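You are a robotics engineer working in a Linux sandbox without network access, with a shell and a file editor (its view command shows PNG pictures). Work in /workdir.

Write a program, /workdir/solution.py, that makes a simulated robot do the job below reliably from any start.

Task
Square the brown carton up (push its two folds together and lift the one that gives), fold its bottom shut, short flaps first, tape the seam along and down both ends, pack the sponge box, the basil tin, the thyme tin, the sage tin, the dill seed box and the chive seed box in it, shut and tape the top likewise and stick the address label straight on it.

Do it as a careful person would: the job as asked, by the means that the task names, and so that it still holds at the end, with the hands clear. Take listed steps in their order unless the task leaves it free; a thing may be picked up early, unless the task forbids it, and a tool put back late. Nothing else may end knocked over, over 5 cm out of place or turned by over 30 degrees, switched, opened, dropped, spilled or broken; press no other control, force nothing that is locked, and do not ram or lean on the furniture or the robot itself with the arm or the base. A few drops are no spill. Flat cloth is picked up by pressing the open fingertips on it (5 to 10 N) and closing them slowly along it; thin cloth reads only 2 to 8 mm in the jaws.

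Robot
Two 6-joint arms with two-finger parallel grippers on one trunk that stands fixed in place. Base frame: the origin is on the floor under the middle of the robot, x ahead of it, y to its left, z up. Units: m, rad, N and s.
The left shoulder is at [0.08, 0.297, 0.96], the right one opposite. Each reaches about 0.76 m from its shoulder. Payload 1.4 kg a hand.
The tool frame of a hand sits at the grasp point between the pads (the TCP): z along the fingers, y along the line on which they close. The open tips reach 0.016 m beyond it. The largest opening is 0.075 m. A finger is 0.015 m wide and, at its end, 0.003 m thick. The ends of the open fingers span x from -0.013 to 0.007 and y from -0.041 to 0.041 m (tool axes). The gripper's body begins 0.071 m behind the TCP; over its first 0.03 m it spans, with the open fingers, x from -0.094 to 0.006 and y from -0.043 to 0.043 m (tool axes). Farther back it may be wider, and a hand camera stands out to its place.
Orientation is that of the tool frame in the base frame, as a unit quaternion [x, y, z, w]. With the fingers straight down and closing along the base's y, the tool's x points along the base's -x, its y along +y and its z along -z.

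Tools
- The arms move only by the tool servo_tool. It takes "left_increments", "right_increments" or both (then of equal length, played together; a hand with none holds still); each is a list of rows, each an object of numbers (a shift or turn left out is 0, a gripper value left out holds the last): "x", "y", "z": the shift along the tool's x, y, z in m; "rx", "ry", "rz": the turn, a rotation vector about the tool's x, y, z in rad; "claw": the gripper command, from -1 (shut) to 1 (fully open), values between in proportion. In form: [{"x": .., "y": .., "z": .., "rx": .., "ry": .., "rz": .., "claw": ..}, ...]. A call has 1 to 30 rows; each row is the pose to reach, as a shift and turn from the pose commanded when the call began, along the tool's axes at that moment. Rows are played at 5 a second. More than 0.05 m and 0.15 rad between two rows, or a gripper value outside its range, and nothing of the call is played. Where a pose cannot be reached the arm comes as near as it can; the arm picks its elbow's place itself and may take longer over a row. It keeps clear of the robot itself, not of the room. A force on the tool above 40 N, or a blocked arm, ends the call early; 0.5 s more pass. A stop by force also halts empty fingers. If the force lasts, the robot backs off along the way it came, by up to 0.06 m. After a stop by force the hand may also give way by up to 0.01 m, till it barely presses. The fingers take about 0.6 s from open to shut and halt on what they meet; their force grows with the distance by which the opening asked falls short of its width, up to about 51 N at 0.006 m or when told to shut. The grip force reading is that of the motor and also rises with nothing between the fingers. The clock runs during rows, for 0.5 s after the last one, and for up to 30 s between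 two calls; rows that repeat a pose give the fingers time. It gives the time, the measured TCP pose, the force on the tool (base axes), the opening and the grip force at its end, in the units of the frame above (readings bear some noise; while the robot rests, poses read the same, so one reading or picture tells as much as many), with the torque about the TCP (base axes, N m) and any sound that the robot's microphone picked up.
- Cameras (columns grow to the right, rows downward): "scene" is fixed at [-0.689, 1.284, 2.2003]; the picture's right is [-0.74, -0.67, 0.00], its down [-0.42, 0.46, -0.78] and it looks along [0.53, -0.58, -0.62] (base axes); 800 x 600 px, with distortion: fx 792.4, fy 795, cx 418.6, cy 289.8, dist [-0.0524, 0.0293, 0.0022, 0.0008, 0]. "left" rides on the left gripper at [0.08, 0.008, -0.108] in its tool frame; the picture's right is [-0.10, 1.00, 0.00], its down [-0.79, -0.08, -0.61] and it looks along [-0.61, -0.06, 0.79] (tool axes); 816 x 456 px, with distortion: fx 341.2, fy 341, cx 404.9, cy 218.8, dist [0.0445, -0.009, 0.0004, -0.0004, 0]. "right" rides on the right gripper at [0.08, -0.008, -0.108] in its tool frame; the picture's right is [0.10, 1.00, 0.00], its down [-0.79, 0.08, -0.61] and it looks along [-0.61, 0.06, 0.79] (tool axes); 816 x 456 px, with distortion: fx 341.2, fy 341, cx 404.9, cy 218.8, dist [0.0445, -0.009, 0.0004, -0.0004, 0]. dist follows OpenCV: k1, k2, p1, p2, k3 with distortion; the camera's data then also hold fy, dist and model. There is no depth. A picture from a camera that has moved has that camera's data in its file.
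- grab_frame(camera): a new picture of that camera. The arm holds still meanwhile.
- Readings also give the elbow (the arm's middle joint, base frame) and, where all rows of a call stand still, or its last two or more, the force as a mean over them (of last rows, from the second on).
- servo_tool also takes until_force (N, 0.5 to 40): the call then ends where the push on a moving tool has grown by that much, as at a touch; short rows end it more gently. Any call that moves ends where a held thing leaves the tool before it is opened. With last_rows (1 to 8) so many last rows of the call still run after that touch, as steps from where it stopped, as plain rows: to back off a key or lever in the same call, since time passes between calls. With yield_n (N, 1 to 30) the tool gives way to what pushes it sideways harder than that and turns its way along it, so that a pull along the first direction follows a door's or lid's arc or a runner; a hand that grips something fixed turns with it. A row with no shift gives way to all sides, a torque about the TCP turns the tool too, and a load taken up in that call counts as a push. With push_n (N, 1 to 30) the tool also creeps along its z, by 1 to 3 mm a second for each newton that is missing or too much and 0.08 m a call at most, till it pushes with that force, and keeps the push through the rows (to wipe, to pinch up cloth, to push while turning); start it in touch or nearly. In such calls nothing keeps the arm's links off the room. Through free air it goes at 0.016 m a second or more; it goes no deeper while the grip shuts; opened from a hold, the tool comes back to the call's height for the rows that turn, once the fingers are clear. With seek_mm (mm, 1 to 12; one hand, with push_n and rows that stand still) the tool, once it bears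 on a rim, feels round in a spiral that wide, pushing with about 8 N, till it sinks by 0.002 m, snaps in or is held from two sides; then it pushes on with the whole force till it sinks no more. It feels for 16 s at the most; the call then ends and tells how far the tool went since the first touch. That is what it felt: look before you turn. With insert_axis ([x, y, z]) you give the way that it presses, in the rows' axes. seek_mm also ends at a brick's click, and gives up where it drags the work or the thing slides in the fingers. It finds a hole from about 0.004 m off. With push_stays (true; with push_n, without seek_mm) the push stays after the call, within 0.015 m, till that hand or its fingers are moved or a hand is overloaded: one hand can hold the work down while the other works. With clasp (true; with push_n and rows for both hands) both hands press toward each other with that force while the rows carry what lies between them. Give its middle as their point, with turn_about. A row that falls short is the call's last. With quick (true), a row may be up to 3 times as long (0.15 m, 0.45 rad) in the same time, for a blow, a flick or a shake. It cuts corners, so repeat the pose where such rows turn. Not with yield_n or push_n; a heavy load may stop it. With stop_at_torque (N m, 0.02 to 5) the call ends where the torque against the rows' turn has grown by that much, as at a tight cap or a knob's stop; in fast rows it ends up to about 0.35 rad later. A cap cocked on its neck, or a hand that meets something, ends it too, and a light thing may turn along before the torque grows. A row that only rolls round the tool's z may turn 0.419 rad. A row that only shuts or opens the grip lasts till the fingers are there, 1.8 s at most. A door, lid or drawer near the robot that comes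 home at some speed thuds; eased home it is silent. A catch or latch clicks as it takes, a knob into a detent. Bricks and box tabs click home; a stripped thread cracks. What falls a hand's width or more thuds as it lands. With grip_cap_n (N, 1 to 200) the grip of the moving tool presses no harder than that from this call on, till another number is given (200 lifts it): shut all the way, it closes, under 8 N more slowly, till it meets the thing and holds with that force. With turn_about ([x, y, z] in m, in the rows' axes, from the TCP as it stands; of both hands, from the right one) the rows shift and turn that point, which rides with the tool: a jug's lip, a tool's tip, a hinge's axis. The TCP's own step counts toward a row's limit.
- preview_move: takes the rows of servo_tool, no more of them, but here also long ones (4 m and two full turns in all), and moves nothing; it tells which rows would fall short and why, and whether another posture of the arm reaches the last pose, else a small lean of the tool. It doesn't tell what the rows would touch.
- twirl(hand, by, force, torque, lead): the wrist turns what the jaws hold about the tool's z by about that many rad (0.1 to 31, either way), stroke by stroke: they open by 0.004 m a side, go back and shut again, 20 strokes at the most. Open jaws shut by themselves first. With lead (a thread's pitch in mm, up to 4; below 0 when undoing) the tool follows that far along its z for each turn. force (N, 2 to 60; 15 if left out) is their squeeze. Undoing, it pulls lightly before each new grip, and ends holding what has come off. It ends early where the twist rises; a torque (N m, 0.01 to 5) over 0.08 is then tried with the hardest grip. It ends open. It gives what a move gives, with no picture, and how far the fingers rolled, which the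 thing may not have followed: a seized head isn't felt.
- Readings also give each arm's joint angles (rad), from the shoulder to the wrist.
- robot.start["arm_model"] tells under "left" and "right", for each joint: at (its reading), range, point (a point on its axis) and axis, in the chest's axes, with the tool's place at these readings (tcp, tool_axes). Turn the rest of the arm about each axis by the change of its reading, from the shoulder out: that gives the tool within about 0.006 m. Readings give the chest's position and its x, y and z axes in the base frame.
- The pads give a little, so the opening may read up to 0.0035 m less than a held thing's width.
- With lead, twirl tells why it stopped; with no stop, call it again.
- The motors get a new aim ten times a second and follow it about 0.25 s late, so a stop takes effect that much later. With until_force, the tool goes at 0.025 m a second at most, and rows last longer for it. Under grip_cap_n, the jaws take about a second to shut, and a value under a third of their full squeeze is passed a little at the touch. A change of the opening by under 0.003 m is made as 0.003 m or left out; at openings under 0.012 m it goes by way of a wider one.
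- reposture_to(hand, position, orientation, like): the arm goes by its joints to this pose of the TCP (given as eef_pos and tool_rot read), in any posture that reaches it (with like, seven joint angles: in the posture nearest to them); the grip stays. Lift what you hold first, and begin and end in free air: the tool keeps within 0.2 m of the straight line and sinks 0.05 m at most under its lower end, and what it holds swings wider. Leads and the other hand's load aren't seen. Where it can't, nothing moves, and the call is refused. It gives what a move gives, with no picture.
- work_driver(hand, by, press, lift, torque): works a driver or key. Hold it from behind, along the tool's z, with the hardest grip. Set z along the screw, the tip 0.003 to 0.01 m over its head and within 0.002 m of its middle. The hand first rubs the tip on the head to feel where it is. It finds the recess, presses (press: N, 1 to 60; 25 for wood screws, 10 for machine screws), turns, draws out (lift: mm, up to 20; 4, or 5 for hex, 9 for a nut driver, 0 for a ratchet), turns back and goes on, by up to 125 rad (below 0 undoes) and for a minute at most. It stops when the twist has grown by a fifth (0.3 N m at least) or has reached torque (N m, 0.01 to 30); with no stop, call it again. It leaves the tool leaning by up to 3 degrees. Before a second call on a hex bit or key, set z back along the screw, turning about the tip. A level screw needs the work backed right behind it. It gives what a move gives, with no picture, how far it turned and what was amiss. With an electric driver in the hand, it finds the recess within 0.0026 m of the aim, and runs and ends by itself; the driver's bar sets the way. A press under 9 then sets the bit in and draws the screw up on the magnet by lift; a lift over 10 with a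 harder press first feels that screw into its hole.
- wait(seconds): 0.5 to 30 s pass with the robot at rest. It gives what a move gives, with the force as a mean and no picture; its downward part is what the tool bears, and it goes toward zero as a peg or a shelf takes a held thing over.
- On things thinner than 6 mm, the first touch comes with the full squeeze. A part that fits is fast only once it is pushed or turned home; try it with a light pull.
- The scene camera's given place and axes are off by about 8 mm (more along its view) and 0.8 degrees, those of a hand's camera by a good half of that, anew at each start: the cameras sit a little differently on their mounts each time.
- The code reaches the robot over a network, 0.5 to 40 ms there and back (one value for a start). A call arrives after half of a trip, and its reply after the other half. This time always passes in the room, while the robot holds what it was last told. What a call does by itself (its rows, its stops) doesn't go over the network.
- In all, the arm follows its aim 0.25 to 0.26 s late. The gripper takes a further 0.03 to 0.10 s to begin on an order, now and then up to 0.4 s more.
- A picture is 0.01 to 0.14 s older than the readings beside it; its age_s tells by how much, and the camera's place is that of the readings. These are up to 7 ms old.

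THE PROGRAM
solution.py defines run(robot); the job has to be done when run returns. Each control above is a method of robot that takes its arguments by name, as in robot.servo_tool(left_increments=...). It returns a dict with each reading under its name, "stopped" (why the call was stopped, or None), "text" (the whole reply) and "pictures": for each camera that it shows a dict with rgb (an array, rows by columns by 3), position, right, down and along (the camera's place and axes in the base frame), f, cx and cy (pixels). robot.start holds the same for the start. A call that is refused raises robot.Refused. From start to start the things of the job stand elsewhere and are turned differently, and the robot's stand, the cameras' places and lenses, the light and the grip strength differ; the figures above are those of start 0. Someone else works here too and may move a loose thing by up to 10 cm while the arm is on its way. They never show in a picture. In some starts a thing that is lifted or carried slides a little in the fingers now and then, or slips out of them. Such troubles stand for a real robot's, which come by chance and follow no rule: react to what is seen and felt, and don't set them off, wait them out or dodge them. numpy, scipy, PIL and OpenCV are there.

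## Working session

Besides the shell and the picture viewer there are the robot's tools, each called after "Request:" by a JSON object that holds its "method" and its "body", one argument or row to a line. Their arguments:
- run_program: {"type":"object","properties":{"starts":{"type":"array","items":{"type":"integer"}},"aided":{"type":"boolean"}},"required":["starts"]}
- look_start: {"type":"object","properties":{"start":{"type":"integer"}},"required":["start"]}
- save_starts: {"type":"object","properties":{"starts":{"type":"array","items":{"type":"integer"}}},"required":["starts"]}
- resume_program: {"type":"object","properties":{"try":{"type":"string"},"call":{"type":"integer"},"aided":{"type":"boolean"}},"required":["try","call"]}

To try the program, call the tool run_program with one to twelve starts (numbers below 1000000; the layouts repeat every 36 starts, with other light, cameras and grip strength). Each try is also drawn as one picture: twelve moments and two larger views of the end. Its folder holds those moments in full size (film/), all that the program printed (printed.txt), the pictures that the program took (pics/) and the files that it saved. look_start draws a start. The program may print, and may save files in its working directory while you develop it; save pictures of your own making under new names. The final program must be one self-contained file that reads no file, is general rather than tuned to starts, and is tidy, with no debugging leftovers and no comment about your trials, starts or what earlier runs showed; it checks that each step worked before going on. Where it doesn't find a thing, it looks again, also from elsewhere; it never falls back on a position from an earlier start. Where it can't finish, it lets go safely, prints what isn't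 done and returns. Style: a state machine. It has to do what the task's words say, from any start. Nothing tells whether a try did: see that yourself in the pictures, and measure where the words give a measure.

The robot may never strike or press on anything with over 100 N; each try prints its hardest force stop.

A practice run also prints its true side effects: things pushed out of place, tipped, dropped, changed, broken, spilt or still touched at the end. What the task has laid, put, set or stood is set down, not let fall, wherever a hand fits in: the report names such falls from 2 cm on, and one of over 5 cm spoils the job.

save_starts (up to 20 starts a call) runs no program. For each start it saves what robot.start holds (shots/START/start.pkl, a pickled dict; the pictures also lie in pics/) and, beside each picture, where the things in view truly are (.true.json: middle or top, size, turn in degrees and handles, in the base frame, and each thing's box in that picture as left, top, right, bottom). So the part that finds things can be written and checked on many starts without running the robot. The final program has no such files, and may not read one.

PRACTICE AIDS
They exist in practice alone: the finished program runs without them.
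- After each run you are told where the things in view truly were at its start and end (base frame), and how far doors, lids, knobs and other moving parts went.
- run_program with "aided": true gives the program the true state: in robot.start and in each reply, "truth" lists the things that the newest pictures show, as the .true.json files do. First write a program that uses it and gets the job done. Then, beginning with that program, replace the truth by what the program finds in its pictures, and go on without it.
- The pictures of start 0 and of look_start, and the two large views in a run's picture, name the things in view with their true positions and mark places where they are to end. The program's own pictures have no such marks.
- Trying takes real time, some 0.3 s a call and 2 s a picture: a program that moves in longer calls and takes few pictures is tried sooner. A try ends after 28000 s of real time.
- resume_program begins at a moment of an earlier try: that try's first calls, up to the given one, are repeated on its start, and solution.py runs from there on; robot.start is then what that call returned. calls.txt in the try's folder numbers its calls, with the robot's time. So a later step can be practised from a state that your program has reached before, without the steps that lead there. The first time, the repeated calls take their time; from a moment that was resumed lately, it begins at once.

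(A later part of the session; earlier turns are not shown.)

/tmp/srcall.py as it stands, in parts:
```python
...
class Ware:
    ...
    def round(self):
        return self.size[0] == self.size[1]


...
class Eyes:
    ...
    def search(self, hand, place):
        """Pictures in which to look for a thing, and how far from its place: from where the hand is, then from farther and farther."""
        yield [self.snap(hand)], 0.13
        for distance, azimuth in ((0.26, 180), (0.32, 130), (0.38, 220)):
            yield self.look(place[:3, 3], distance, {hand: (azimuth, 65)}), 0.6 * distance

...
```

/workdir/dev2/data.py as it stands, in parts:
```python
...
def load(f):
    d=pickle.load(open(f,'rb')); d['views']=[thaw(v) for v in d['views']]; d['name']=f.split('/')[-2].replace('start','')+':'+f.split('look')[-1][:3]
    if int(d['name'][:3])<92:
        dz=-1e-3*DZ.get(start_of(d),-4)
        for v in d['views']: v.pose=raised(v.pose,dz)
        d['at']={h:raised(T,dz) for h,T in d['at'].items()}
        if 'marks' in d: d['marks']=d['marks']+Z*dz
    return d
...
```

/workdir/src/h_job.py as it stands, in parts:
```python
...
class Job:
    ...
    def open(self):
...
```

Request:
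{"method": "run_program", "body": {
  "starts": [35,61,66,43,47]
}}

```text
start 35: the program ran to its end; ended at 1896 s after 747 calls; force stops 0; side effects: none; picture: runs/125_start35/film.png
truly, at the start (base frame, m): brown carton middle [0.49, 0.181, 0.742], turned -80.0 degrees; sponge box middle [0.455, 0.543, 0.77], turned 4.0 degrees; brown carton inside top [0.446, 0.173, 0.818], turned -80.0 degrees; basil tin middle [0.556, 0.376, 0.765], turned -6.0 degrees; thyme tin middle [0.554, 0.464, 0.765], turned 2.0 degrees; sage tin middle [0.551, 0.552, 0.765], turned 10.0 degrees; dill seed box middle [0.46, 0.371, 0.761], turned -1.0 degrees; chive seed box middle [0.457, 0.453, 0.761], turned 1.0 degrees; address label middle [0.51, -0.36, 0.824], turned -92.0 degrees; brown carton back bottom flap middle [0.427, 0.018, 0.751], turned to 0.0 degrees (shut 90.0, open 0.0); brown carton right bottom flap middle [0.436, -0.016, 0.744], turned to -0.0 degrees (shut 90.0, open 0.0); brown carton front bottom flap middle [0.402, 0.166, 0.742], turned to 0.0 degrees (shut 90.0, open 0.0); brown carton left bottom flap middle [0.4, 0.201, 0.748], turned to 0.0 degrees (shut 90.0, open 0.0); brown carton back wall middle [0.514, 0.033, 0.751], turned to 178.0 degrees (shut 90.0, open 0.0); brown carton left wall middle [0.484, 0.215, 0.748], turned to 2.0 degrees (shut 90.0, open 0.0); brown carton back top flap middle [0.602, 0.047, 0.751], turned to 0.0 degrees (shut 90.0, open 0.0)
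truly, at the end (base frame, m): brown carton middle [0.539, 0.091, 0.792], turned -79.0 degrees; address label middle [0.429, 0.063, 0.845], turned 11.0 degrees; label feeder middle [0.536, -0.361, 0.786], turned -92.0 degrees; tape board middle [0.517, -0.292, 0.744], turned -92.0 degrees; goods board middle [0.504, 0.463, 0.744], turned 2.0 degrees; green tape gun middle [0.532, -0.224, 0.778], turned -2.0 degrees; brown carton left wall middle [0.442, 0.183, 0.792], turned to 87.4 degrees (shut 90.0, open 0.0); brown carton right wall middle [0.485, -0.036, 0.792], turned to 87.4 degrees (shut 90.0, open 0.0); brown carton left top flap middle [0.451, 0.146, 0.838], turned to 91.3 degrees (shut 90.0, open 0.0); brown carton right top flap middle [0.477, 0.001, 0.838], turned to 92.4 degrees (shut 90.0, open 0.0); brown carton back top flap middle [0.427, 0.063, 0.843], turned to 90.0 degrees (shut 90.0, open 0.0); brown carton left bottom flap middle [0.451, 0.146, 0.746], turned to 89.7 degrees (shut 90.0, open 0.0); brown carton back wall middle [0.389, 0.056, 0.793], turned to 92.6 degrees (shut 90.0, open 0.0)
truly, parts that move: brown carton back bottom flap turns from 90 (shut) to 0 (open) degrees: 0 at the start, -10 to 90.4 on the way, 89.9 at the end; brown carton right bottom flap turns from 90 (shut) to 0 (open) degrees: -0 at the start, -0 to 151.6 on the way, 89.8 at the end; brown carton front bottom flap turns from 90 (shut) to 0 (open) degrees: 0 at the start, -8 to 90.4 on the way, 89.9 at the end; brown carton left bottom flap turns from 90 (shut) to 0 (open) degrees: 0 at the start, 0 to 151.9 on the way, 89.7 at the end; brown carton back wall turns from 90 (shut) to 0 (open) degrees: 178 at the start, 45 to 178 on the way, 92.6 at the end;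 brown carton left wall turns from 90 (shut) to 0 (open) degrees: 2 at the start, 2 to 115.7 on the way, 87.4 at the end; brown carton back top flap turns from 90 (shut) to 0 (open) degrees: 0 at the start, -9.8 to 90.4 on the way, 90 at the end; brown carton left top flap turns from 90 (shut) to 0 (open) degrees: 0 at the start, 0 to 152.4 on the way, 91.3 at the end

start 61: the program ran to its end; ended at 2026 s after 791 calls; force stops 0; side effects: none; picture: runs/125_start61/film.png
truly, at the start (base frame, m): brown carton middle [0.546, 0.067, 0.742], turned -126.0 degrees; sponge box middle [0.6, 0.359, 0.77], turned -124.0 degrees; brown carton inside top [0.51, 0.093, 0.818], turned -126.0 degrees; basil tin middle [0.405, 0.382, 0.765], turned -134.0 degrees; thyme tin middle [0.476, 0.33, 0.765], turned -126.0 degrees; sage tin middle [0.547, 0.278, 0.765], turned -119.0 degrees; dill seed box middle [0.461, 0.462, 0.761], turned -129.0 degrees; chive seed box middle [0.527, 0.413, 0.761], turned -127.0 degrees; address label middle [0.502, -0.45, 0.824], turned -82.0 degrees; brown carton right bottom flap middle [0.369, -0.034, 0.744], turned to -0.0 degrees (shut 90.0, open 0.0); brown carton back bottom flap middle [0.386, -0.003, 0.751], turned to 0.0 degrees (shut 90.0, open 0.0); brown carton back wall middle [0.458, -0.055, 0.751], turned to 178.0 degrees (shut 90.0, open 0.0); brown carton front bottom flap middle [0.474, 0.119, 0.742], turned to 0.0 degrees (shut 90.0, open 0.0); brown carton left bottom flap middle [0.498, 0.145, 0.748], turned to 0.0 degrees (shut 90.0, open 0.0); brown carton back top flap middle [0.53, -0.107, 0.751], turned to 0.0 degrees (shut 90.0, open 0.0); goods board middle [0.506, 0.37, 0.744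], turned -126.0 degrees
truly, at the end (base frame, m): brown carton middle [0.528, -0.056, 0.792], turned -80.0 degrees; address label middle [0.419, -0.085, 0.846], turned 9.0 degrees; brown carton right top flap middle [0.464, -0.145, 0.839], turned to 90.5 degrees (shut 90.0, open 0.0); green tape gun middle [0.481, -0.316, 0.778], turned 8.0 degrees; brown carton right wall middle [0.472, -0.182, 0.792], turned to 87.4 degrees (shut 90.0, open 0.0); tape board middle [0.498, -0.382, 0.744], turned -82.0 degrees; brown carton back top flap middle [0.416, -0.082, 0.843], turned to 90.0 degrees (shut 90.0, open 0.0); label feeder middle [0.528, -0.446, 0.786], turned -82.0 degrees; brown carton back wall middle [0.378, -0.089, 0.792], turned to 92.6 degrees (shut 90.0, open 0.0); goods board middle [0.506, 0.37, 0.744], turned -126.0 degrees; brown carton front top flap middle [0.49, -0.062, 0.843], turned to 90.3 degrees (shut 90.0, open 0.0); brown carton left top flap middle [0.442, 0.001, 0.837], turned to 93.3 degrees (shut 90.0, open 0.0); brown carton left bottom flap middle [0.442, 0.001, 0.745], turned to 89.7 degrees (shut 90.0, open 0.0); brown carton left wall middle [0.433, 0.038, 0.792], turned to 87.4 degrees (shut 90.0, open 0.0)
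truly, parts that move: brown carton right bottom flap turns from 90 (shut) to 0 (open) degrees: -0 at the start, -0 to 155.6 on the way, 89.7 at the end; brown carton back bottom flap turns from 90 (shut) to 0 (open) degrees: 0 at the start, -2.2 to 90.4 on the way, 90 at the end; brown carton back wall turns from 90 (shut) to 0 (open) degrees: 178 at the start, 45 to 178 on the way, 92.6 at the end; brown carton front bottom flap turns from 90 (shut) to 0 (open) degrees: 0 at the start, -1.5 to 90.4 on the way, 90 at the end; brown carton left bottom flap turns from 90 (shut) to 0 (open) degrees: 0 at the start, 0 to 150.6 on the way, 89.7 at the end; brown carton back top flap turns from 90 (shut) to 0 (open) degrees: 0 at the start, -7.8 to 90.4 on the way, 90 at the end; brown carton left wall turns from 90 (shut) to 0 (open) degrees: 2 at the start, 2 to 115.8 on the way, 87.4 at the end; brown carton left top flap turns from 90 (shut) to 0 (open) degrees: 0 at the start, 0 to 155.9 on the way, 93.3 at the end

start 66: the program ran to its end; ended at 2148 s after 841 calls; force stops 0; side effects: none; picture: runs/125_start66/film.png
truly, at the start (base frame, m): brown carton middle [0.556, 0.141, 0.742], turned -119.0 degrees; sponge box middle [0.46, 0.353, 0.77], turned 92.0 degrees; brown carton inside top [0.517, 0.163, 0.818], turned -119.0 degrees; basil tin middle [0.631, 0.448, 0.765], turned 81.0 degrees; thyme tin middle [0.543, 0.449, 0.765], turned 89.0 degrees; sage tin middle [0.455, 0.45, 0.765], turned 97.0 degrees; dill seed box middle [0.632, 0.351, 0.761], turned 87.0 degrees; chive seed box middle [0.55, 0.352, 0.761], turned 89.0 degrees; address label middle [0.553, -0.376, 0.824], turned -89.0 degrees; brown carton right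 bottom flap middle [0.391, 0.021, 0.744], turned to -0.0 degrees (shut 90.0, open 0.0); brown carton back bottom flap middle [0.405, 0.054, 0.751], turned to 0.0 degrees (shut 90.0, open 0.0); brown carton right wall middle [0.465, -0.021, 0.744], turned to 2.0 degrees (shut 90.0, open 0.0); brown carton left bottom flap middle [0.499, 0.213, 0.748], turned to 0.0 degrees (shut 90.0, open 0.0); brown carton back wall middle [0.482, 0.01, 0.751], turned to 178.0 degrees (shut 90.0, open 0.0); brown carton front bottom flap middle [0.478, 0.184, 0.742], turned to 0.0 degrees (shut 90.0, open 0.0); goods board middle [0.542, 0.399, 0.744], turned 89.0 degrees
truly, at the end (base frame, m): brown carton middle [0.568, 0.049, 0.792], turned -78.0 degrees; address label middle [0.46, 0.015, 0.845], turned 11.0 degrees; label feeder middle [0.579, -0.376, 0.786], turned -89.0 degrees; tape board middle [0.558, -0.308, 0.744], turned -89.0 degrees; green tape gun middle [0.554, -0.243, 0.778], turned 0.0 degrees; goods board middle [0.542, 0.399, 0.744], turned 89.0 degrees; brown carton right wall middle [0.517, -0.08, 0.792], turned to 87.4 degrees (shut 90.0, open 0.0); brown carton right top flap middle [0.507, -0.043, 0.836], turned to 94.1 degrees (shut 90.0, open 0.0); brown carton back top flap middle [0.457, 0.018, 0.843], turned to 90.1 degrees (shut 90.0, open 0.0); brown carton back wall middle [0.419, 0.01, 0.792], turned to 92.6 degrees (shut 90.0, open 0.0); brown carton left wall middle [0.47, 0.139, 0.792], turned to 87.4 degrees (shut 90.0, open 0.0); brown carton left top flap middle [0.48, 0.102, 0.838], turned to 92.2 degrees (shut 90.0, open 0.0); brown carton front top flap middle [0.531, 0.041, 0.843], turned to 90.3 degrees (shut 90.0, open 0.0)
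truly, parts that move: brown carton right bottom flap turns from 90 (shut) to 0 (open) degrees: -0 at the start, -0 to 152.2 on the way, 89.7 at the end; brown carton back bottom flap turns from 90 (shut) to 0 (open) degrees: 0 at the start, -10.4 to 90.4 on the way, 90 at the end; brown carton right wall turns from 90 (shut) to 0 (open) degrees: 2 at the start, 2 to 135.1 on the way, 87.4 at the end; brown carton left bottom flap turns from 90 (shut) to 0 (open) degrees: 0 at the start, 0 to 154.4 on the way, 89.7 at the end; brown carton back wall turns from 90 (shut) to 0 (open) degrees: 178 at the start, 45 to 178 on the way, 92.6 at the end; brown carton front bottom flap turns from 90 (shut) to 0 (open) degrees: 0 at the start, -7.5 to 90.4 on the way, 90 at the end; brown carton left wall turns from 90 (shut) to 0 (open) degrees: 2 at the start, 2 to 116.3 on the way, 87.4 at the end; brown carton back top flap turns from 90 (shut) to 0 (open) degrees: 0 at the start, -9.5 to 90.4 on the way, 90.1 at the end

start 43: the program ran to its end; ended at 1974 s after 789 calls; force stops 0; side effects: none; picture: runs/125_start43/film.png
truly, at the start (base frame, m): brown carton middle [0.489, 0.098, 0.742], turned -106.0 degrees; sponge box middle [0.512, 0.433, 0.77], turned -100.0 degrees; brown carton inside top [0.446, 0.11, 0.818], turned -106.0 degrees; basil tin middle [0.325, 0.375, 0.765], turned -110.0 degrees; thyme tin middle [0.411, 0.356, 0.765], turned -102.0 degrees; sage tin middle [0.497, 0.337, 0.765], turned -95.0 degrees; dill seed box middle [0.344, 0.47, 0.761], turned -105.0 degrees; chive seed box middle [0.424, 0.452, 0.761], turned -103.0 degrees; address label middle [0.504, -0.415, 0.824], turned -91.0 degrees; brown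 carton back bottom flap middle [0.363, -0.023, 0.751], turned to 0.0 degrees (shut 90.0, open 0.0); brown carton front bottom flap middle [0.404, 0.122, 0.742], turned to 0.0 degrees (shut 90.0, open 0.0); brown carton back wall middle [0.449, -0.047, 0.751], turned to 178.0 degrees (shut 90.0, open 0.0); brown carton left bottom flap middle [0.417, 0.155, 0.748], turned to 0.0 degrees (shut 90.0, open 0.0); goods board middle [0.422, 0.405, 0.744], turned -102.0 degrees; brown carton left wall middle [0.499, 0.132, 0.748], turned to 2.0 degrees (shut 90.0, open 0.0); brown carton back top flap middle [0.534, -0.07, 0.751], turned to 0.0 degrees (shut 90.0, open 0.0)
truly, at the end (base frame, m): brown carton middle [0.508, 0.138, 0.792], turned -79.0 degrees; address label middle [0.398, 0.111, 0.846], turned 11.0 degrees; goods board middle [0.422, 0.405, 0.744], turned -102.0 degrees; green tape gun middle [0.512, -0.281, 0.778], turned -1.0 degrees; label feeder middle [0.531, -0.415, 0.786], turned -91.0 degrees; tape board middle [0.511, -0.347, 0.744], turned -91.0 degrees; brown carton left wall middle [0.411, 0.23, 0.792], turned to 87.4 degrees (shut 90.0, open 0.0); brown carton left top flap middle [0.42, 0.193, 0.837], turned to 93.0 degrees (shut 90.0, open 0.0); brown carton left bottom flap middle [0.42, 0.193, 0.745], turned to 89.7 degrees (shut 90.0, open 0.0); brown carton back top flap middle [0.396, 0.11, 0.843], turned to 90.1 degrees (shut 90.0, open 0.0); brown carton front top flap middle [0.47, 0.131, 0.843], turned to 90.3 degrees (shut 90.0, open 0.0); brown carton right wall middle [0.455, 0.011, 0.792], turned to 87.4 degrees (shut 90.0, open 0.0); brown carton back wall middle [0.358, 0.102, 0.792], turned to 92.6 degrees (shut 90.0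, open 0.0); brown carton right top flap middle [0.446, 0.048, 0.836], turned to 94.4 degrees (shut 90.0, open 0.0)
truly, parts that move: brown carton back bottom flap turns from 90 (shut) to 0 (open) degrees: 0 at the start, -9.1 to 90.4 on the way, 90 at the end; brown carton front bottom flap turns from 90 (shut) to 0 (open) degrees: 0 at the start, -7.7 to 90.4 on the way, 90 at the end; brown carton back wall turns from 90 (shut) to 0 (open) degrees: 178 at the start, 45 to 178 on the way, 92.6 at the end; brown carton left bottom flap turns from 90 (shut) to 0 (open) degrees: 0 at the start, 0 to 153.7 on the way, 89.7 at the end; brown carton left wall turns from 90 (shut) to 0 (open) degrees: 2 at the start, 2 to 116.1 on the way, 87.4 at the end; brown carton back top flap turns from 90 (shut) to 0 (open) degrees: 0 at the start, -9.9 to 90.4 on the way, 90.1 at the end; brown carton front top flap turns from 90 (shut) to 0 (open) degrees: 0 at the start, -9.6 to 90.4 on the way, 90.3 at the end; brown carton left top flap turns from 90 (shut) to 0 (open) degrees: 0 at the start, 0 to 155.1 on the way, 93 at the end
Trying to pack the goods: what the hand is to take has been moved.

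start 47: the program ran to its end; ended at 1885 s after 741 calls; force stops 0; side effects: none; picture: runs/125_start47/film.png
truly, at the start (base frame, m): brown carton middle [0.468, 0.061, 0.742], turned -88.0 degrees; sponge box middle [0.565, 0.404, 0.77], turned -90.0 degrees; brown carton inside top [0.424, 0.059, 0.818], turned -88.0 degrees; basil tin middle [0.39, 0.315, 0.765], turned -101.0 degrees; thyme tin middle [0.478, 0.311, 0.765], turned -93.0 degrees; sage tin middle [0.566, 0.307, 0.765], turned -85.0 degrees; dill seed box middle [0.393, 0.412, 0.761], turned -95.0 degrees; chive seed box middle [0.475, 0.408, 0.761], turned -93.0 degrees; address label middle [0.506, -0.429, 0.824], turned -84.0 degrees; brown carton front bottom flap middle [0.38, 0.058, 0.742], turned to 0.0 degrees (shut 90.0, open 0.0); brown carton back bottom flap middle [0.385, -0.092, 0.751], turned to 0.0 degrees (shut 90.0, open 0.0); brown carton left bottom flap middle [0.382, 0.093, 0.748], turned to 0.0 degrees (shut 90.0, open 0.0); brown carton right bottom flap middle [0.39, -0.127, 0.744], turned to -0.0 degrees (shut 90.0, open 0.0); brown carton back wall middle [0.473, -0.089, 0.751], turned to 178.0 degrees (shut 90.0, open 0.0); brown carton left wall middle [0.467, 0.096, 0.748], turned to 2.0 degrees (shut 90.0, open 0.0); brown carton front top flap middle [0.557, 0.064, 0.742], turned to 0.0 degrees (shut 90.0, open 0.0)
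truly, at the end (base frame, m): brown carton middle [0.52, 0.092, 0.792], turned -78.0 degrees; address label middle [0.413, 0.064, 0.846], turned 11.0 degrees; green tape gun middle [0.489, -0.298, 0.778], turned 6.0 degrees; tape board middle [0.504, -0.361, 0.744], turned -84.0 degrees; label feeder middle [0.532, -0.426, 0.786], turned -84.0 degrees; goods board middle [0.481, 0.361, 0.744], turned -93.0 degrees; brown carton left wall middle [0.422, 0.182, 0.792], turned to 87.4 degrees (shut 90.0, open 0.0); brown carton right wall middle [0.469, -0.037, 0.792], turned to 87.4 degrees (shut 90.0, open 0.0); brown carton left top flap middle [0.431, 0.145, 0.837], turned to 93.9 degrees (shut 90.0, open 0.0); brown carton right top flap middle [0.459, 0.0, 0.837], turned to 93.2 degrees (shut 90.0, open 0.0); brown carton back top flap middle [0.408, 0.061, 0.843], turned to 90.1 degrees (shut 90.0, open 0.0); brown carton back wall middle [0.371, 0.053, 0.793], turned to 92.6 degrees (shut 90.0, open 0.0); brown carton front top flap middle [0.482, 0.084, 0.843], turned to 89.9 degrees (shut 90.0, open 0.0)
truly, parts that move: brown carton front bottom flap turns from 90 (shut) to 0 (open) degrees: 0 at the start, -1.5 to 90.4 on the way, 90 at the end; brown carton back bottom flap turns from 90 (shut) to 0 (open) degrees: 0 at the start, -1.6 to 90.4 on the way, 90 at the end; brown carton left bottom flap turns from 90 (shut) to 0 (open) degrees: 0 at the start, 0 to 151.3 on the way, 89.7 at the end; brown carton right bottom flap turns from 90 (shut) to 0 (open) degrees: -0 at the start, -0 to 153.5 on the way, 89.7 at the end; brown carton back wall turns from 90 (shut) to 0 (open) degrees: 178 at the start, 45 to 178 on the way, 92.6 at the end; brown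 carton left wall turns from 90 (shut) to 0 (open) degrees: 2 at the start, 2 to 116.2 on the way, 87.4 at the end; brown carton front top flap turns from 90 (shut) to 0 (open) degrees: 0 at the start, -9.2 to 90.4 on the way, 89.9 at the end; brown carton left top flap turns from 90 (shut) to 0 (open) degrees: 0 at the start, 0 to 156.7 on the way, 93.9 at the end
```

```bash
cd /workdir && python3 dev2/ver.py 125_start35 125_start61 125_start66 125_start43 125_start47
```

```text
125_start35 [389, 756] 577 624
125_start61 [382, 802] 570 671
125_start66 [400, 852] 623 672
125_start43 [395, 801] 597 609
125_start47 [378, 751] 569 599
```

View /tmp/m.png

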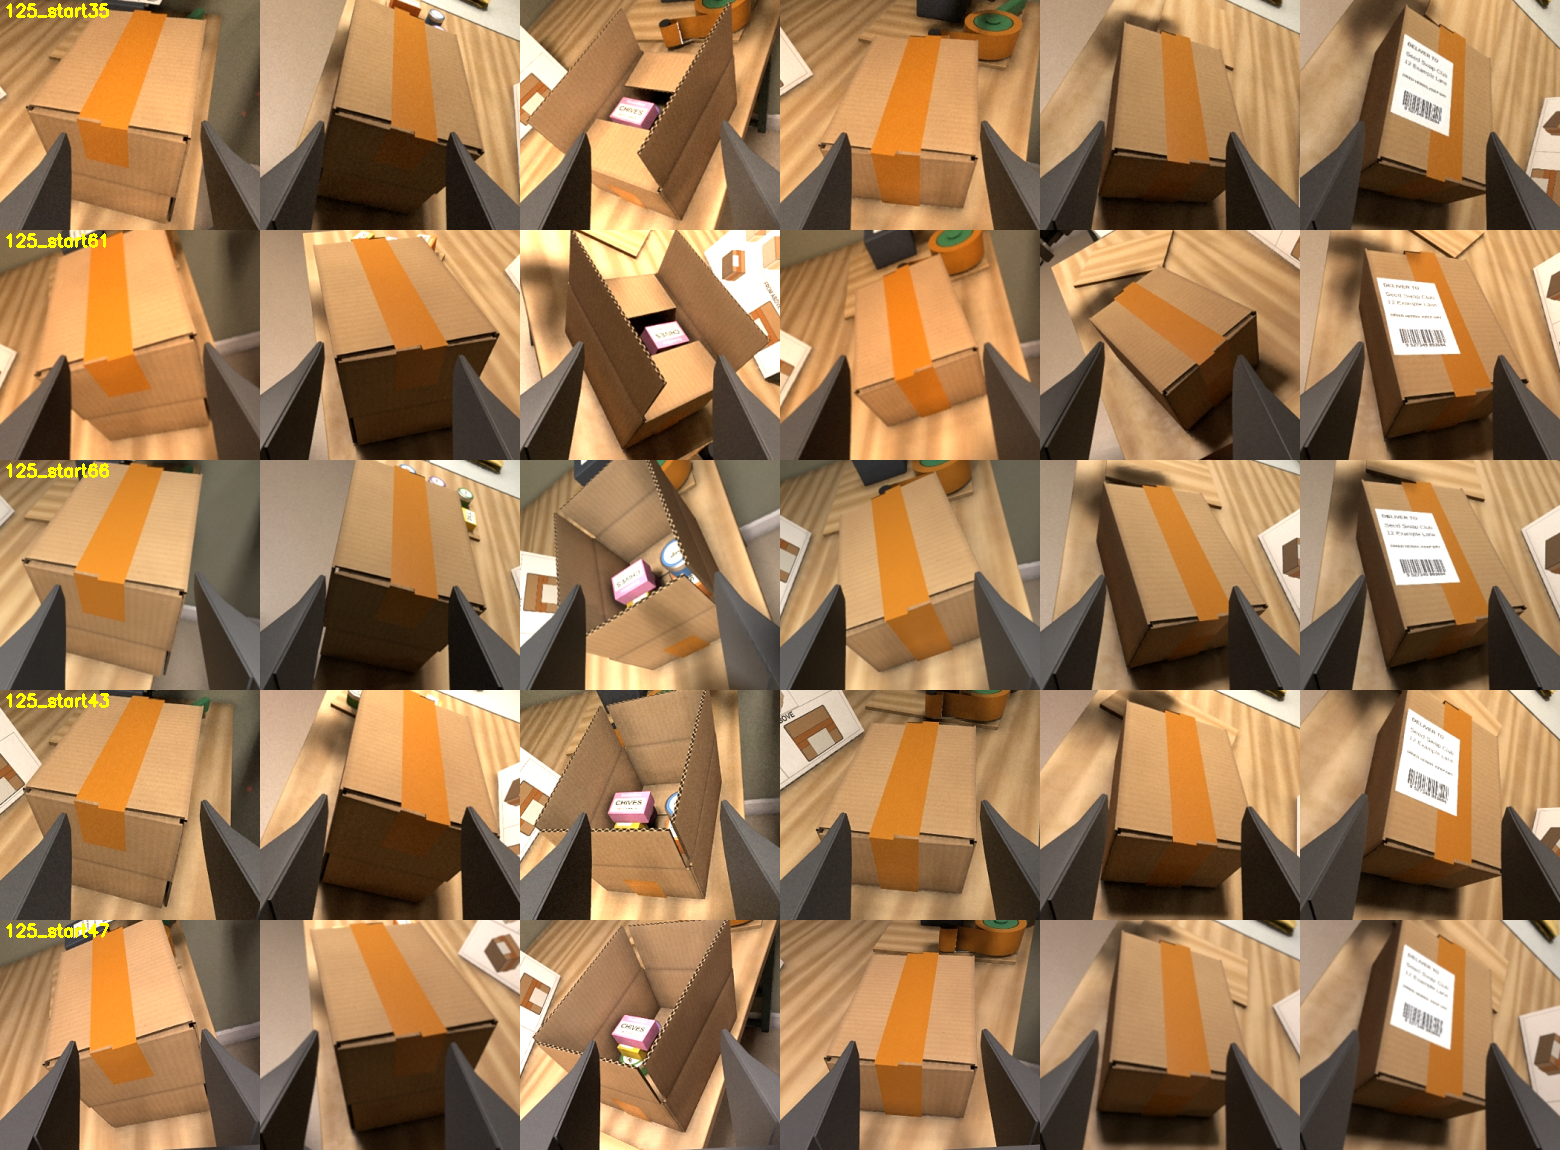

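Request:
{"method": "run_program", "body": {
  "starts": [48,50,52,54,73]
}}

```text
start 48: the program ran to its end; ended at 2125 s after 826 calls; force stops 0; side effects: none; picture: runs/126_start48/film.png
truly, at the start (base frame, m): brown carton middle [0.445, 0.09, 0.742], turned -70.0 degrees; sponge box middle [0.6, 0.418, 0.77], turned -86.0 degrees; brown carton inside top [0.404, 0.074, 0.818], turned -70.0 degrees; basil tin middle [0.432, 0.317, 0.765], turned -96.0 degrees; thyme tin middle [0.52, 0.319, 0.765], turned -88.0 degrees; sage tin middle [0.608, 0.322, 0.765], turned -81.0 degrees; dill seed box middle [0.428, 0.414, 0.761], turned -91.0 degrees; chive seed box middle [0.51, 0.416, 0.761], turned -89.0 degrees; address label middle [0.417, -0.467, 0.824], turned -103.0 degrees; brown carton front bottom flap middle [0.362, 0.059, 0.742], turned to 0.0 degrees (shut 90.0, open 0.0); brown carton back bottom flap middle [0.414, -0.082, 0.751], turned to 0.0 degrees (shut 90.0, open 0.0); brown carton left bottom flap middle [0.354, 0.093, 0.748], turned to 0.0 degrees (shut 90.0, open 0.0); brown carton left wall middle [0.433, 0.123, 0.748], turned to 2.0 degrees (shut 90.0, open 0.0); goods board middle [0.519, 0.369, 0.744], turned -88.0 degrees; brown carton left top flap middle [0.513, 0.152, 0.748], turned to 0.0 degrees (shut 90.0, open 0.0); brown carton back wall middle [0.498, -0.051, 0.751], turned to 178.0 degrees (shut 90.0, open 0.0)
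truly, at the end (base frame, m): brown carton middle [0.533, -0.055, 0.792], turned -79.0 degrees; address label middle [0.424, -0.083, 0.845], turned 10.0 degrees; green tape gun middle [0.45, -0.338, 0.778], turned -13.0 degrees; label feeder middle [0.443, -0.473, 0.786], turned -103.0 degrees; tape board middle [0.438, -0.402, 0.744], turned -103.0 degrees; brown carton right top flap middle [0.47, -0.145, 0.839], turned to 89.9 degrees (shut 90.0, open 0.0); brown carton right wall middle [0.479, -0.183, 0.792], turned to 87.4 degrees (shut 90.0, open 0.0); brown carton back top flap middle [0.421, -0.083, 0.843], turned to 90.1 degrees (shut 90.0, open 0.0); brown carton back wall middle [0.383, -0.09, 0.792], turned to 92.6 degrees (shut 90.0, open 0.0); brown carton front top flap middle [0.495, -0.062, 0.843], turned to 90.2 degrees (shut 90.0, open 0.0); goods board middle [0.519, 0.369, 0.744], turned -88.0 degrees; brown carton left top flap middle [0.446, 0.0, 0.838], turned to 91.5 degrees (shut 90.0, open 0.0); brown carton left bottom flap middle [0.446, 0.0, 0.745], turned to 89.7 degrees (shut 90.0, open 0.0); brown carton left wall middle [0.437, 0.037, 0.792], turned to 87.4 degrees (shut 90.0, open 0.0)
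truly, parts that move: brown carton front bottom flap turns from 90 (shut) to 0 (open) degrees: 0 at the start, -9.5 to 90.3 on the way, 90 at the end; brown carton back bottom flap turns from 90 (shut) to 0 (open) degrees: 0 at the start, -9.6 to 90.4 on the way, 90 at the end; brown carton left bottom flap turns from 90 (shut) to 0 (open) degrees: 0 at the start, -0.3 to 151 on the way, 89.7 at the end; brown carton left wall turns from 90 (shut) to 0 (open) degrees: 2 at the start, 2 to 116 on the way, 87.4 at the end; brown carton left top flap turns from 90 (shut) to 0 (open) degrees: 0 at the start, 0 to 152.9 on the way, 91.5 at the end; brown carton back wall turns from 90 (shut) to 0 (open) degrees: 178 at the start, 45 to 178 on the way, 92.6 at the end; brown carton front top flap turns from 90 (shut) to 0 (open) degrees: 0 at the start, -10.5 to 90.3 on the way, 90.2 at the end; brown carton back top flap turns from 90 (shut) to 0 (open) degrees: -0.2 at the start, -8.7 to 90.3 on the way, 90.1 at the end

start 50: the program ran to its end; ended at 1886 s after 755 calls; force stops 0; side effects: none; picture: runs/126_start50/film.png
truly, at the start (base frame, m): brown carton middle [0.479, 0.179, 0.742], turned -94.0 degrees; sponge box middle [0.532, 0.522, 0.77], turned -74.0 degrees; basil tin middle [0.389, 0.388, 0.765], turned -85.0 degrees; thyme tin middle [0.475, 0.409, 0.765], turned -77.0 degrees; sage tin middle [0.56, 0.429, 0.765], turned -69.0 degrees; dill seed box middle [0.365, 0.482, 0.761], turned -79.0 degrees; chive seed box middle [0.445, 0.501, 0.761], turned -77.0 degrees; address label middle [0.487, -0.371, 0.824], turned -83.0 degrees; brown carton back bottom flap middle [0.381, 0.035, 0.751], turned to 0.0 degrees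 (shut 90.0, open 0.0); brown carton back wall middle [0.47, 0.029, 0.751], turned to 178.0 degrees (shut 90.0, open 0.0); brown carton front bottom flap middle [0.39, 0.184, 0.742], turned to 0.0 degrees (shut 90.0, open 0.0); brown carton left bottom flap middle [0.396, 0.219, 0.748], turned to 0.0 degrees (shut 90.0, open 0.0); goods board middle [0.463, 0.457, 0.744], turned -77.0 degrees; brown carton left wall middle [0.481, 0.214, 0.748], turned to 2.0 degrees (shut 90.0, open 0.0); brown carton back top flap middle [0.558, 0.024, 0.751], turned to 0.0 degrees (shut 90.0, open 0.0); green tape gun middle [0.476, -0.235, 0.778], turned 7.0 degrees
truly, at the end (base frame, m): brown carton middle [0.504, 0.137, 0.792], turned -79.0 degrees; address label middle [0.394, 0.11, 0.845], turned 11.0 degrees; label feeder middle [0.513, -0.368, 0.786], turned -83.0 degrees; green tape gun middle [0.469, -0.237, 0.778], turned 6.0 degrees; tape board middle [0.484, -0.303, 0.744], turned -83.0 degrees; goods board middle [0.463, 0.457, 0.744], turned -77.0 degrees; brown carton left wall middle [0.407, 0.229, 0.792], turned to 87.4 degrees (shut 90.0, open 0.0); brown carton left top flap middle [0.416, 0.192, 0.835], turned to 96.3 degrees (shut 90.0, open 0.0); brown carton back top flap middle [0.392, 0.108, 0.843], turned to 90.2 degrees (shut 90.0, open 0.0); brown carton front top flap middle [0.467, 0.13, 0.843], turned to 90.4 degrees (shut 90.0, open 0.0); brown carton right wall middle [0.451, 0.009, 0.792], turned to 87.4 degrees (shut 90.0, open 0.0); brown carton back wall middle [0.355, 0.101, 0.792], turned to 92.6 degrees (shut 90.0, open 0.0)
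truly, parts that move: brown carton back bottom flap turns from 90 (shut) to 0 (open) degrees: 0 at the start, -3 to 90.4 on the way, 90 at the end; brown carton back wall turns from 90 (shut) to 0 (open) degrees: 178 at the start, 45 to 178 on the way, 92.6 at the end; brown carton front bottom flap turns from 90 (shut) to 0 (open) degrees: 0 at the start, -1.5 to 90.4 on the way, 90 at the end; brown carton left bottom flap turns from 90 (shut) to 0 (open) degrees: 0 at the start, 0 to 149.9 on the way, 89.7 at the end; brown carton left wall turns from 90 (shut) to 0 (open) degrees: 2 at the start, 2 to 116 on the way, 87.4 at the end; brown carton back top flap turns from 90 (shut) to 0 (open) degrees: 0 at the start, -8.3 to 90.4 on the way, 90.2 at the end; brown carton left top flap turns from 90 (shut) to 0 (open) degrees: 0 at the start, 0 to 159.6 on the way, 96.3 at the end; brown carton front top flap turns from 90 (shut) to 0 (open) degrees: 0 at the start, -8.8 to 90.5 on the way, 90.4 at the end

start 52: the program ran to its end; ended at 1957 s after 772 calls; force stops 0; side effects: none; picture: runs/126_start52/film.png
truly, at the start (base frame, m): brown carton middle [0.443, 0.11, 0.742], turned -71.0 degrees; sponge box middle [0.38, 0.342, 0.77], turned 83.0 degrees; brown carton inside top [0.401, 0.095, 0.818], turned -71.0 degrees; basil tin middle [0.564, 0.41, 0.765], turned 73.0 degrees; thyme tin middle [0.477, 0.424, 0.765], turned 81.0 degrees; sage tin middle [0.39, 0.439, 0.765], turned 89.0 degrees; dill seed box middle [0.55, 0.314, 0.761], turned 78.0 degrees; chive seed box middle [0.469, 0.327, 0.761], turned 80.0 degrees; address label middle [0.504, -0.407, 0.824], turned -100.0 degrees; brown carton front bottom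 flap middle [0.359, 0.081, 0.742], turned to 0.0 degrees (shut 90.0, open 0.0); brown carton left bottom flap middle [0.351, 0.116, 0.748], turned to 0.0 degrees (shut 90.0, open 0.0); goods board middle [0.469, 0.375, 0.744], turned 81.0 degrees; brown carton back bottom flap middle [0.407, -0.061, 0.751], turned to 0.0 degrees (shut 90.0, open 0.0); brown carton left wall middle [0.432, 0.143, 0.748], turned to 2.0 degrees (shut 90.0, open 0.0); brown carton left top flap middle [0.512, 0.17, 0.748], turned to 0.0 degrees (shut 90.0, open 0.0); brown carton back wall middle [0.491, -0.032, 0.751], turned to 178.0 degrees (shut 90.0, open 0.0)
truly, at the end (base frame, m): brown carton middle [0.51, 0.04, 0.792], turned -78.0 degrees; address label middle [0.403, 0.008, 0.846], turned 11.0 degrees; label feeder middle [0.531, -0.412, 0.786], turned -100.0 degrees; tape board middle [0.522, -0.341, 0.744], turned -100.0 degrees; green tape gun middle [0.532, -0.276, 0.778], turned -10.0 degrees; goods board middle [0.469, 0.375, 0.744], turned 81.0 degrees; brown carton right wall middle [0.459, -0.089, 0.792], turned to 87.4 degrees (shut 90.0, open 0.0); brown carton right top flap middle [0.45, -0.052, 0.839], turned to 90.6 degrees (shut 90.0, open 0.0); brown carton back top flap middle [0.399, 0.01, 0.843], turned to 90.1 degrees (shut 90.0, open 0.0); brown carton back wall middle [0.362, 0.002, 0.792], turned to 92.6 degrees (shut 90.0, open 0.0); brown carton left wall middle [0.413, 0.13, 0.792], turned to 87.4 degrees (shut 90.0, open 0.0); brown carton front top flap middle [0.473, 0.032, 0.843], turned to 90.0 degrees (shut 90.0, open 0.0); brown carton left top flap middle [0.422, 0.093, 0.838], turned to 92.2 degrees (shut 90.0, open 0.0)
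truly, parts that move: brown carton front bottom flap turns from 90 (shut) to 0 (open) degrees: 0 at the start, -1.5 to 90.4 on the way, 90 at the end; brown carton left bottom flap turns from 90 (shut) to 0 (open) degrees: 0 at the start, 0 to 152.1 on the way, 89.7 at the end; brown carton back bottom flap turns from 90 (shut) to 0 (open) degrees: 0 at the start, -2.4 to 90.4 on the way, 90 at the end; brown carton left wall turns from 90 (shut) to 0 (open) degrees: 2 at the start, 2 to 115.8 on the way, 87.4 at the end; brown carton left top flap turns from 90 (shut) to 0 (open) degrees: 0 at the start, 0 to 154.2 on the way, 92.2 at the end; brown carton back wall turns from 90 (shut) to 0 (open) degrees: 178 at the start, 45 to 178 on the way, 92.6 at the end; brown carton front top flap turns from 90 (shut) to 0 (open) degrees: 0 at the start, -9 to 90.4 on the way, 90 at the end; brown carton back top flap turns from 90 (shut) to 0 (open) degrees: 0 at the start, -8.4 to 90.4 on the way, 90.1 at the end
Trying to turn the carton upright: a pose was out of reach.

start 54: the program ran to its end; ended at 2013 s after 788 calls; force stops 0; side effects: none; picture: runs/126_start54/film.png
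truly, at the start (base frame, m): brown carton middle [0.374, -0.009, 0.742], turned -89.0 degrees; sponge box middle [0.443, 0.404, 0.77], turned -9.0 degrees; brown carton inside top [0.329, -0.01, 0.818], turned -89.0 degrees; basil tin middle [0.504, 0.218, 0.765], turned -20.0 degrees; thyme tin middle [0.522, 0.304, 0.765], turned -12.0 degrees; sage tin middle [0.54, 0.39, 0.765], turned -4.0 degrees; dill seed box middle [0.409, 0.236, 0.761], turned -14.0 degrees; chive seed box middle [0.425, 0.316, 0.761], turned -12.0 degrees; address label middle [0.407, -0.489, 0.824], turned -81.0 degrees; brown carton left bottom flap middle [0.288, 0.024, 0.748], turned to 0.0 degrees (shut 90.0, open 0.0); brown carton front bottom flap middle [0.285, -0.011, 0.742], turned to 0.0 degrees (shut 90.0, open 0.0); brown carton left wall middle [0.373, 0.026, 0.748], turned to 2.0 degrees (shut 90.0, open 0.0); brown carton back bottom flap middle [0.289, -0.161, 0.751], turned to 0.0 degrees (shut 90.0, open 0.0); brown carton back wall middle [0.377, -0.159, 0.751], turned to 178.0 degrees (shut 90.0, open 0.0); brown carton left top flap middle [0.458, 0.028, 0.748], turned to 0.0 degrees (shut 90.0, open 0.0); brown carton front top flap middle [0.463, -0.007, 0.742], turned to 0.0 degrees (shut 90.0, open 0.0)
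truly, at the end (base frame, m): brown carton middle [0.528, -0.062, 0.792], turned -76.0 degrees; address label middle [0.423, -0.1, 0.845], turned 14.0 degrees; green tape gun middle [0.389, -0.357, 0.778], turned 9.0 degrees; tape board middle [0.402, -0.421, 0.744], turned -81.0 degrees; brown carton right top flap middle [0.471, -0.156, 0.838], turned to 91.3 degrees (shut 90.0, open 0.0); label feeder middle [0.433, -0.485, 0.786], turned -81.0 degrees; brown carton right wall middle [0.482, -0.193, 0.792], turned to 87.5 degrees (shut 90.0, open 0.0); brown carton back top flap middle [0.418, -0.097, 0.843], turned to 90.0 degrees (shut 90.0, open 0.0); brown carton back wall middle [0.381, -0.107, 0.793], turned to 92.5 degrees (shut 90.0, open 0.0); brown carton front top flap middle [0.491, -0.072, 0.843], turned to 90.0 degrees (shut 90.0, open 0.0); goods board middle [0.473, 0.314, 0.744], turned -12.0 degrees; brown carton left top flap middle [0.438, -0.013, 0.839], turned to 90.4 degrees (shut 90.0, open 0.0); brown carton left wall middle [0.426, 0.024, 0.792], turned to 87.5 degrees (shut 90.0, open 0.0)
truly, parts that move: brown carton left bottom flap turns from 90 (shut) to 0 (open) degrees: 0 at the start, 0 to 149 on the way, 89.7 at the end; brown carton front bottom flap turns from 90 (shut) to 0 (open) degrees: 0 at the start, -8.1 to 90.4 on the way, 89.9 at the end; brown carton left wall turns from 90 (shut) to 0 (open) degrees: 2 at the start, 2 to 115.3 on the way, 87.5 at the end; brown carton back bottom flap turns from 90 (shut) to 0 (open) degrees: 0 at the start, -9.6 to 90.3 on the way, 89.9 at the end; brown carton back wall turns from 90 (shut) to 0 (open) degrees: 178 at the start, 45 to 178 on the way, 92.5 at the end; brown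 carton left top flap turns from 90 (shut) to 0 (open) degrees: 0 at the start, 0 to 150.9 on the way, 90.4 at the end; brown carton front top flap turns from 90 (shut) to 0 (open) degrees: 0 at the start, -10.7 to 90.3 on the way, 90 at the end; brown carton back top flap turns from 90 (shut) to 0 (open) degrees: 0 at the start, -9 to 90.4 on the way, 90 at the end

start 73: the program ran to its end; ended at 2032 s after 788 calls; force stops 0; side effects: none; picture: runs/126_start73/film.png
truly, at the start (base frame, m): brown carton middle [0.417, 0.022, 0.742], turned -104.0 degrees; sponge box middle [0.384, 0.276, 0.77], turned 89.0 degrees; brown carton inside top [0.373, 0.032, 0.818], turned -104.0 degrees; basil tin middle [0.56, 0.361, 0.765], turned 78.0 degrees; thyme tin middle [0.472, 0.367, 0.765], turned 86.0 degrees; sage tin middle [0.384, 0.373, 0.765], turned 94.0 degrees; dill seed box middle [0.555, 0.264, 0.761], turned 83.0 degrees; chive seed box middle [0.474, 0.27, 0.761], turned 86.0 degrees; address label middle [0.441, -0.482, 0.824], turned -88.0 degrees; brown carton back bottom flap middle [0.294, -0.102, 0.751], turned to 0.0 degrees (shut 90.0, open 0.0); brown carton front bottom flap middle [0.33, 0.043, 0.742], turned to 0.0 degrees (shut 90.0, open 0.0); brown carton back wall middle [0.381, -0.124, 0.751], turned to 178.0 degrees (shut 90.0, open 0.0); brown carton left bottom flap middle [0.343, 0.076, 0.748], turned to 0.0 degrees (shut 90.0, open 0.0); brown carton left wall middle [0.425, 0.056, 0.748], turned to 2.0 degrees (shut 90.0, open 0.0); brown carton back top flap middle [0.467, -0.145, 0.751], turned to 0.0 degrees (shut 90.0, open 0.0); brown carton front top flap middle [0.503, 0.0, 0.742], turned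 to 0.0 degrees (shut 90.0, open 0.0)
truly, at the end (base frame, m): brown carton middle [0.533, -0.056, 0.792], turned -80.0 degrees; address label middle [0.425, -0.087, 0.845], turned 10.0 degrees; green tape gun middle [0.436, -0.346, 0.778], turned 2.0 degrees; brown carton right top flap middle [0.47, -0.145, 0.839], turned to 89.9 degrees (shut 90.0, open 0.0); tape board middle [0.444, -0.414, 0.744], turned -88.0 degrees; brown carton right wall middle [0.478, -0.183, 0.792], turned to 87.4 degrees (shut 90.0, open 0.0); label feeder middle [0.467, -0.481, 0.786], turned -88.0 degrees; brown carton back top flap middle [0.421, -0.082, 0.843], turned to 90.0 degrees (shut 90.0, open 0.0); brown carton back wall middle [0.383, -0.089, 0.793], turned to 92.6 degrees (shut 90.0, open 0.0); goods board middle [0.469, 0.317, 0.744], turned 86.0 degrees; brown carton front top flap middle [0.496, -0.062, 0.843], turned to 90.3 degrees (shut 90.0, open 0.0); brown carton left top flap middle [0.447, 0.001, 0.836], turned to 94.4 degrees (shut 90.0, open 0.0); brown carton left bottom flap middle [0.447, 0.0, 0.745], turned to 89.7 degrees (shut 90.0, open 0.0); brown carton left wall middle [0.438, 0.038, 0.792], turned to 87.4 degrees (shut 90.0, open 0.0)
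truly, parts that move: brown carton back bottom flap turns from 90 (shut) to 0 (open) degrees: 0 at the start, -9 to 90.4 on the way, 89.9 at the end; brown carton front bottom flap turns from 90 (shut) to 0 (open) degrees: 0 at the start, -7.7 to 90.4 on the way, 89.9 at the end; brown carton back wall turns from 90 (shut) to 0 (open) degrees: 178 at the start, 45 to 178 on the way, 92.6 at the end; brown carton left bottom flap turns from 90 (shut) to 0 (open) degrees: 0 at the start, 0 to 155.4 on the way, 89.7 at the end; brown carton left wall turns from 90 (shut) to 0 (open) degrees: 2 at the start, 2 to 115.2 on the way, 87.4 at the end; brown carton back top flap turns from 90 (shut) to 0 (open) degrees: 0 at the start, -9.3 to 90.4 on the way, 90 at the end; brown carton front top flap turns from 90 (shut) to 0 (open) degrees: 0 at the start, -11.4 to 90.4 on the way, 90.3 at the end; brown carton left top flap turns from 90 (shut) to 0 (open) degrees: 0 at the start, 0 to 157.3 on the way, 94.4 at the end
Trying to tape the seam: what was held slipped from the fingers.
```

```bash
cd /workdir && python3 dev2/ver.py 126_start48 126_start50 126_start52 126_start54 126_start73 | tee /tmp/ends.txt; cat >> /tmp/ends.txt <<'E'
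125_start35 [389, 756] 577 624
125_start61 [382, 802] 570 671
125_start66 [400, 852] 623 672
125_start43 [395, 801] 597 609
125_start47 [378, 751] 569 599
E
python3 - <<'E'
import cv2,numpy as np,re
T=[]
for l in open('/tmp/ends.txt'):
    run=l.split()[0]; e=eval(re.search(r'\[.*\]',l).group())
    for k,a in (('bottom',e[0]),('top',e[-1])):
        im=cv2.imread(f'/workdir/runs/{run}/pics/{a+1:03d}_right.png')[130:330,290:550].astype(float)
        im=cv2.GaussianBlur(im,(0,0),0.8); m=np.percentile(im[...,2],25)
        im=np.clip(im*130/m,0,255).astype('uint8'); im=cv2.resize(im,(364,280)); cv2.putText(im,run[4:]+' '+k,(4,18),0,0.6,(255,0,0),2); T.append(im)
cv2.imwrite('/tmp/m2.png',np.vstack([np.hstack(T[i:i+4]) for i in range(0,20,4)]))
E
```

```text
126_start48 [401, 837] 590 602
126_start50 [368, 766] 556 624Traceback (most recent call last):
  File "/workdir/dev2/ver.py", line 12, in <module>
    held=max((a for a,b in mid),key=pink); inside=max((f for p in mid for f in p if n(f)>n(held)+3),key=pink)
ValueError: max() iterable argument is empty
Traceback (most recent call last):
  File "<stdin>", line 9, in <module>
ValueError: need at least one array to concatenate
```

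View /tmp/m.png

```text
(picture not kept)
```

View /tmp/m2.png

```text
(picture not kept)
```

```bash
cd /workdir && python3 - <<'E'
import glob,json,numpy as np
for run in ('126_start52','126_start54','126_start73'):
    n=lambda f:int(f.split('/')[-1].split('_')[0])
    fs=sorted(glob.glob(f'/workdir/runs/{run}/pics/*_[lr]*.png'),key=n); J={f:json.load(open(f[:-3]+'json')) for f in fs}
    A=lambda f:np.array(J[f]['along'])
    print(run)
    for a,b in zip(fs,fs[1:]):
        if 'left' in a[-9:] and 'right' in b[-10:] and n(b)==n(a)+1 and (350<n(a)<430 or n(a)>720) and A(a)[1]<-0.4 and A(b)[1]>0.4: print(' ',n(a),A(a).round(2),A(b).round(2))
E
```

```text
126_start52
  380 [ 0.33 -0.5  -0.8 ] [ 0.31  0.57 -0.76]
  389 [ 0.3  -0.47 -0.83] [ 0.3   0.53 -0.79]
  407 [ 0.35 -0.45 -0.82] [ 0.35  0.52 -0.78]
  424 [ 0.35 -0.45 -0.82] [ 0.35  0.53 -0.78]
  778 [ 0.38 -0.42 -0.82] [ 0.26  0.55 -0.8 ]
  782 [ 0.2  -0.56 -0.8 ] [ 0.05  0.65 -0.76]
  831 [ 0.38 -0.42 -0.82] [ 0.25  0.55 -0.8 ]
126_start54
  400 [ 0.46 -0.46 -0.76] [ 0.29  0.51 -0.81]
  405 [ 0.26 -0.58 -0.77] [ 0.09  0.63 -0.77]
  409 [ 0.88 -0.42  0.19] [0.88 0.48 0.07]
  421 [ 0.46 -0.46 -0.76] [ 0.34  0.5  -0.79]
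  426 [ 0.9  -0.42  0.14] [0.88 0.48 0.04]
  728 [ 0.58 -0.64 -0.51] [0.57 0.58 0.58]
  790 [ 0.51 -0.45 -0.74] [ 0.37  0.45 -0.81]
  794 [ 0.45 -0.69 -0.56] [-0.04  0.68 -0.73]
  848 [ 0.46 -0.53 -0.72] [ 0.22  0.56 -0.8 ]
126_start73
  390 [ 0.34 -0.51 -0.79] [ 0.33  0.46 -0.83]
  394 [ 0.16 -0.62 -0.77] [ 0.12  0.59 -0.8 ]
  399 [ 0.89 -0.45  0.07] [0.89 0.45 0.1 ]
  411 [ 0.34 -0.5  -0.79] [ 0.36  0.47 -0.81]
  416 [ 0.9  -0.43  0.02] [0.88 0.47 0.05]
  428 [ 0.35 -0.5  -0.79] [ 0.3   0.47 -0.83]
  733 [ 0.5  -0.6  -0.62] [0.58 0.57 0.59]
  799 [ 0.21 -0.59 -0.78] [ 0.43  0.42 -0.8 ]
  848 [ 0.38 -0.45 -0.81] [ 0.24  0.5  -0.83]
```

```bash
cd /workdir && python3 - <<'E'
import cv2,numpy as np,glob
E={'126_start48':(401,837),'126_start50':(368,766),'126_start52':(389,782),'126_start54':(405,794),'126_start73':(394,799),
   '125_start35':(389,756),'125_start61':(382,802),'125_start66':(400,852),'125_start43':(395,801),'125_start47':(378,751)}
n=lambda f:int(f.split('/')[-1].split('_')[0])
def pink(f):
    h=cv2.cvtColor(cv2.imread(f),cv2.COLOR_BGR2HSV)[60:300,250:560]; return ((h[...,0]>155)&(h[...,0]<178)&(h[...,1]>60)&(h[...,2]>60)).sum()
rows=[]
for run in list(E)[:5]:
    fs=sorted(glob.glob(f'runs/{run}/pics/*_[lr]*.png'),key=n); b,t=E[run]; P=lambda a,h:f'runs/{run}/pics/{a:03d}_{h}.png'
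    pairs=[(a,c) for a,c in zip(fs,fs[1:]) if 'left' in a[-9:] and 'right' in c[-10:] and n(c)==n(a)+1]
    mid=[p for p in pairs if b+150<n(p[0])<t-90]; held=max((p[0] for p in mid),key=pink); inside=max((f for p in mid for f in p if n(f)>n(held)+3),key=pink)
    ims=[]
    for f in (P(b,'left'),P(b+1,'right'),inside,P(t,'left'),P(t+1,'right'),pairs[-1][1]):
        im=cv2.imread(f)[20:330,230:580].astype(float); im=np.clip(im*min(2.2,115/np.median(im)),0,255).astype('uint8'); ims.append(cv2.resize(im,(260,230),interpolation=cv2.INTER_AREA))
    row=np.hstack(ims); cv2.putText(row,run,(4,16),0,0.55,(0,255,255),2); rows.append(row)
cv2.imwrite('/tmp/v126.png',np.vstack(rows))
T=[]
for run,e in E.items():
    for k,a in zip(('bottom','top'),e):
        im=cv2.imread(f'runs/{run}/pics/{a+1:03d}_right.png')[130:330,290:550].astype(float)
        im=cv2.GaussianBlur(im,(0,0),0.8); m=np.percentile(im[...,2],25)
        im=np.clip(im*130/m,0,255).astype('uint8'); im=cv2.resize(im,(364,280)); cv2.putText(im,run[4:]+' '+k,(4,18),0,0.6,(255,0,0),2); T.append(im)
cv2.imwrite('/tmp/ends.png',np.vstack([np.hstack(T[i:i+4]) for i in range(0,20,4)])); print('ok')
E
```

```text
ok
```

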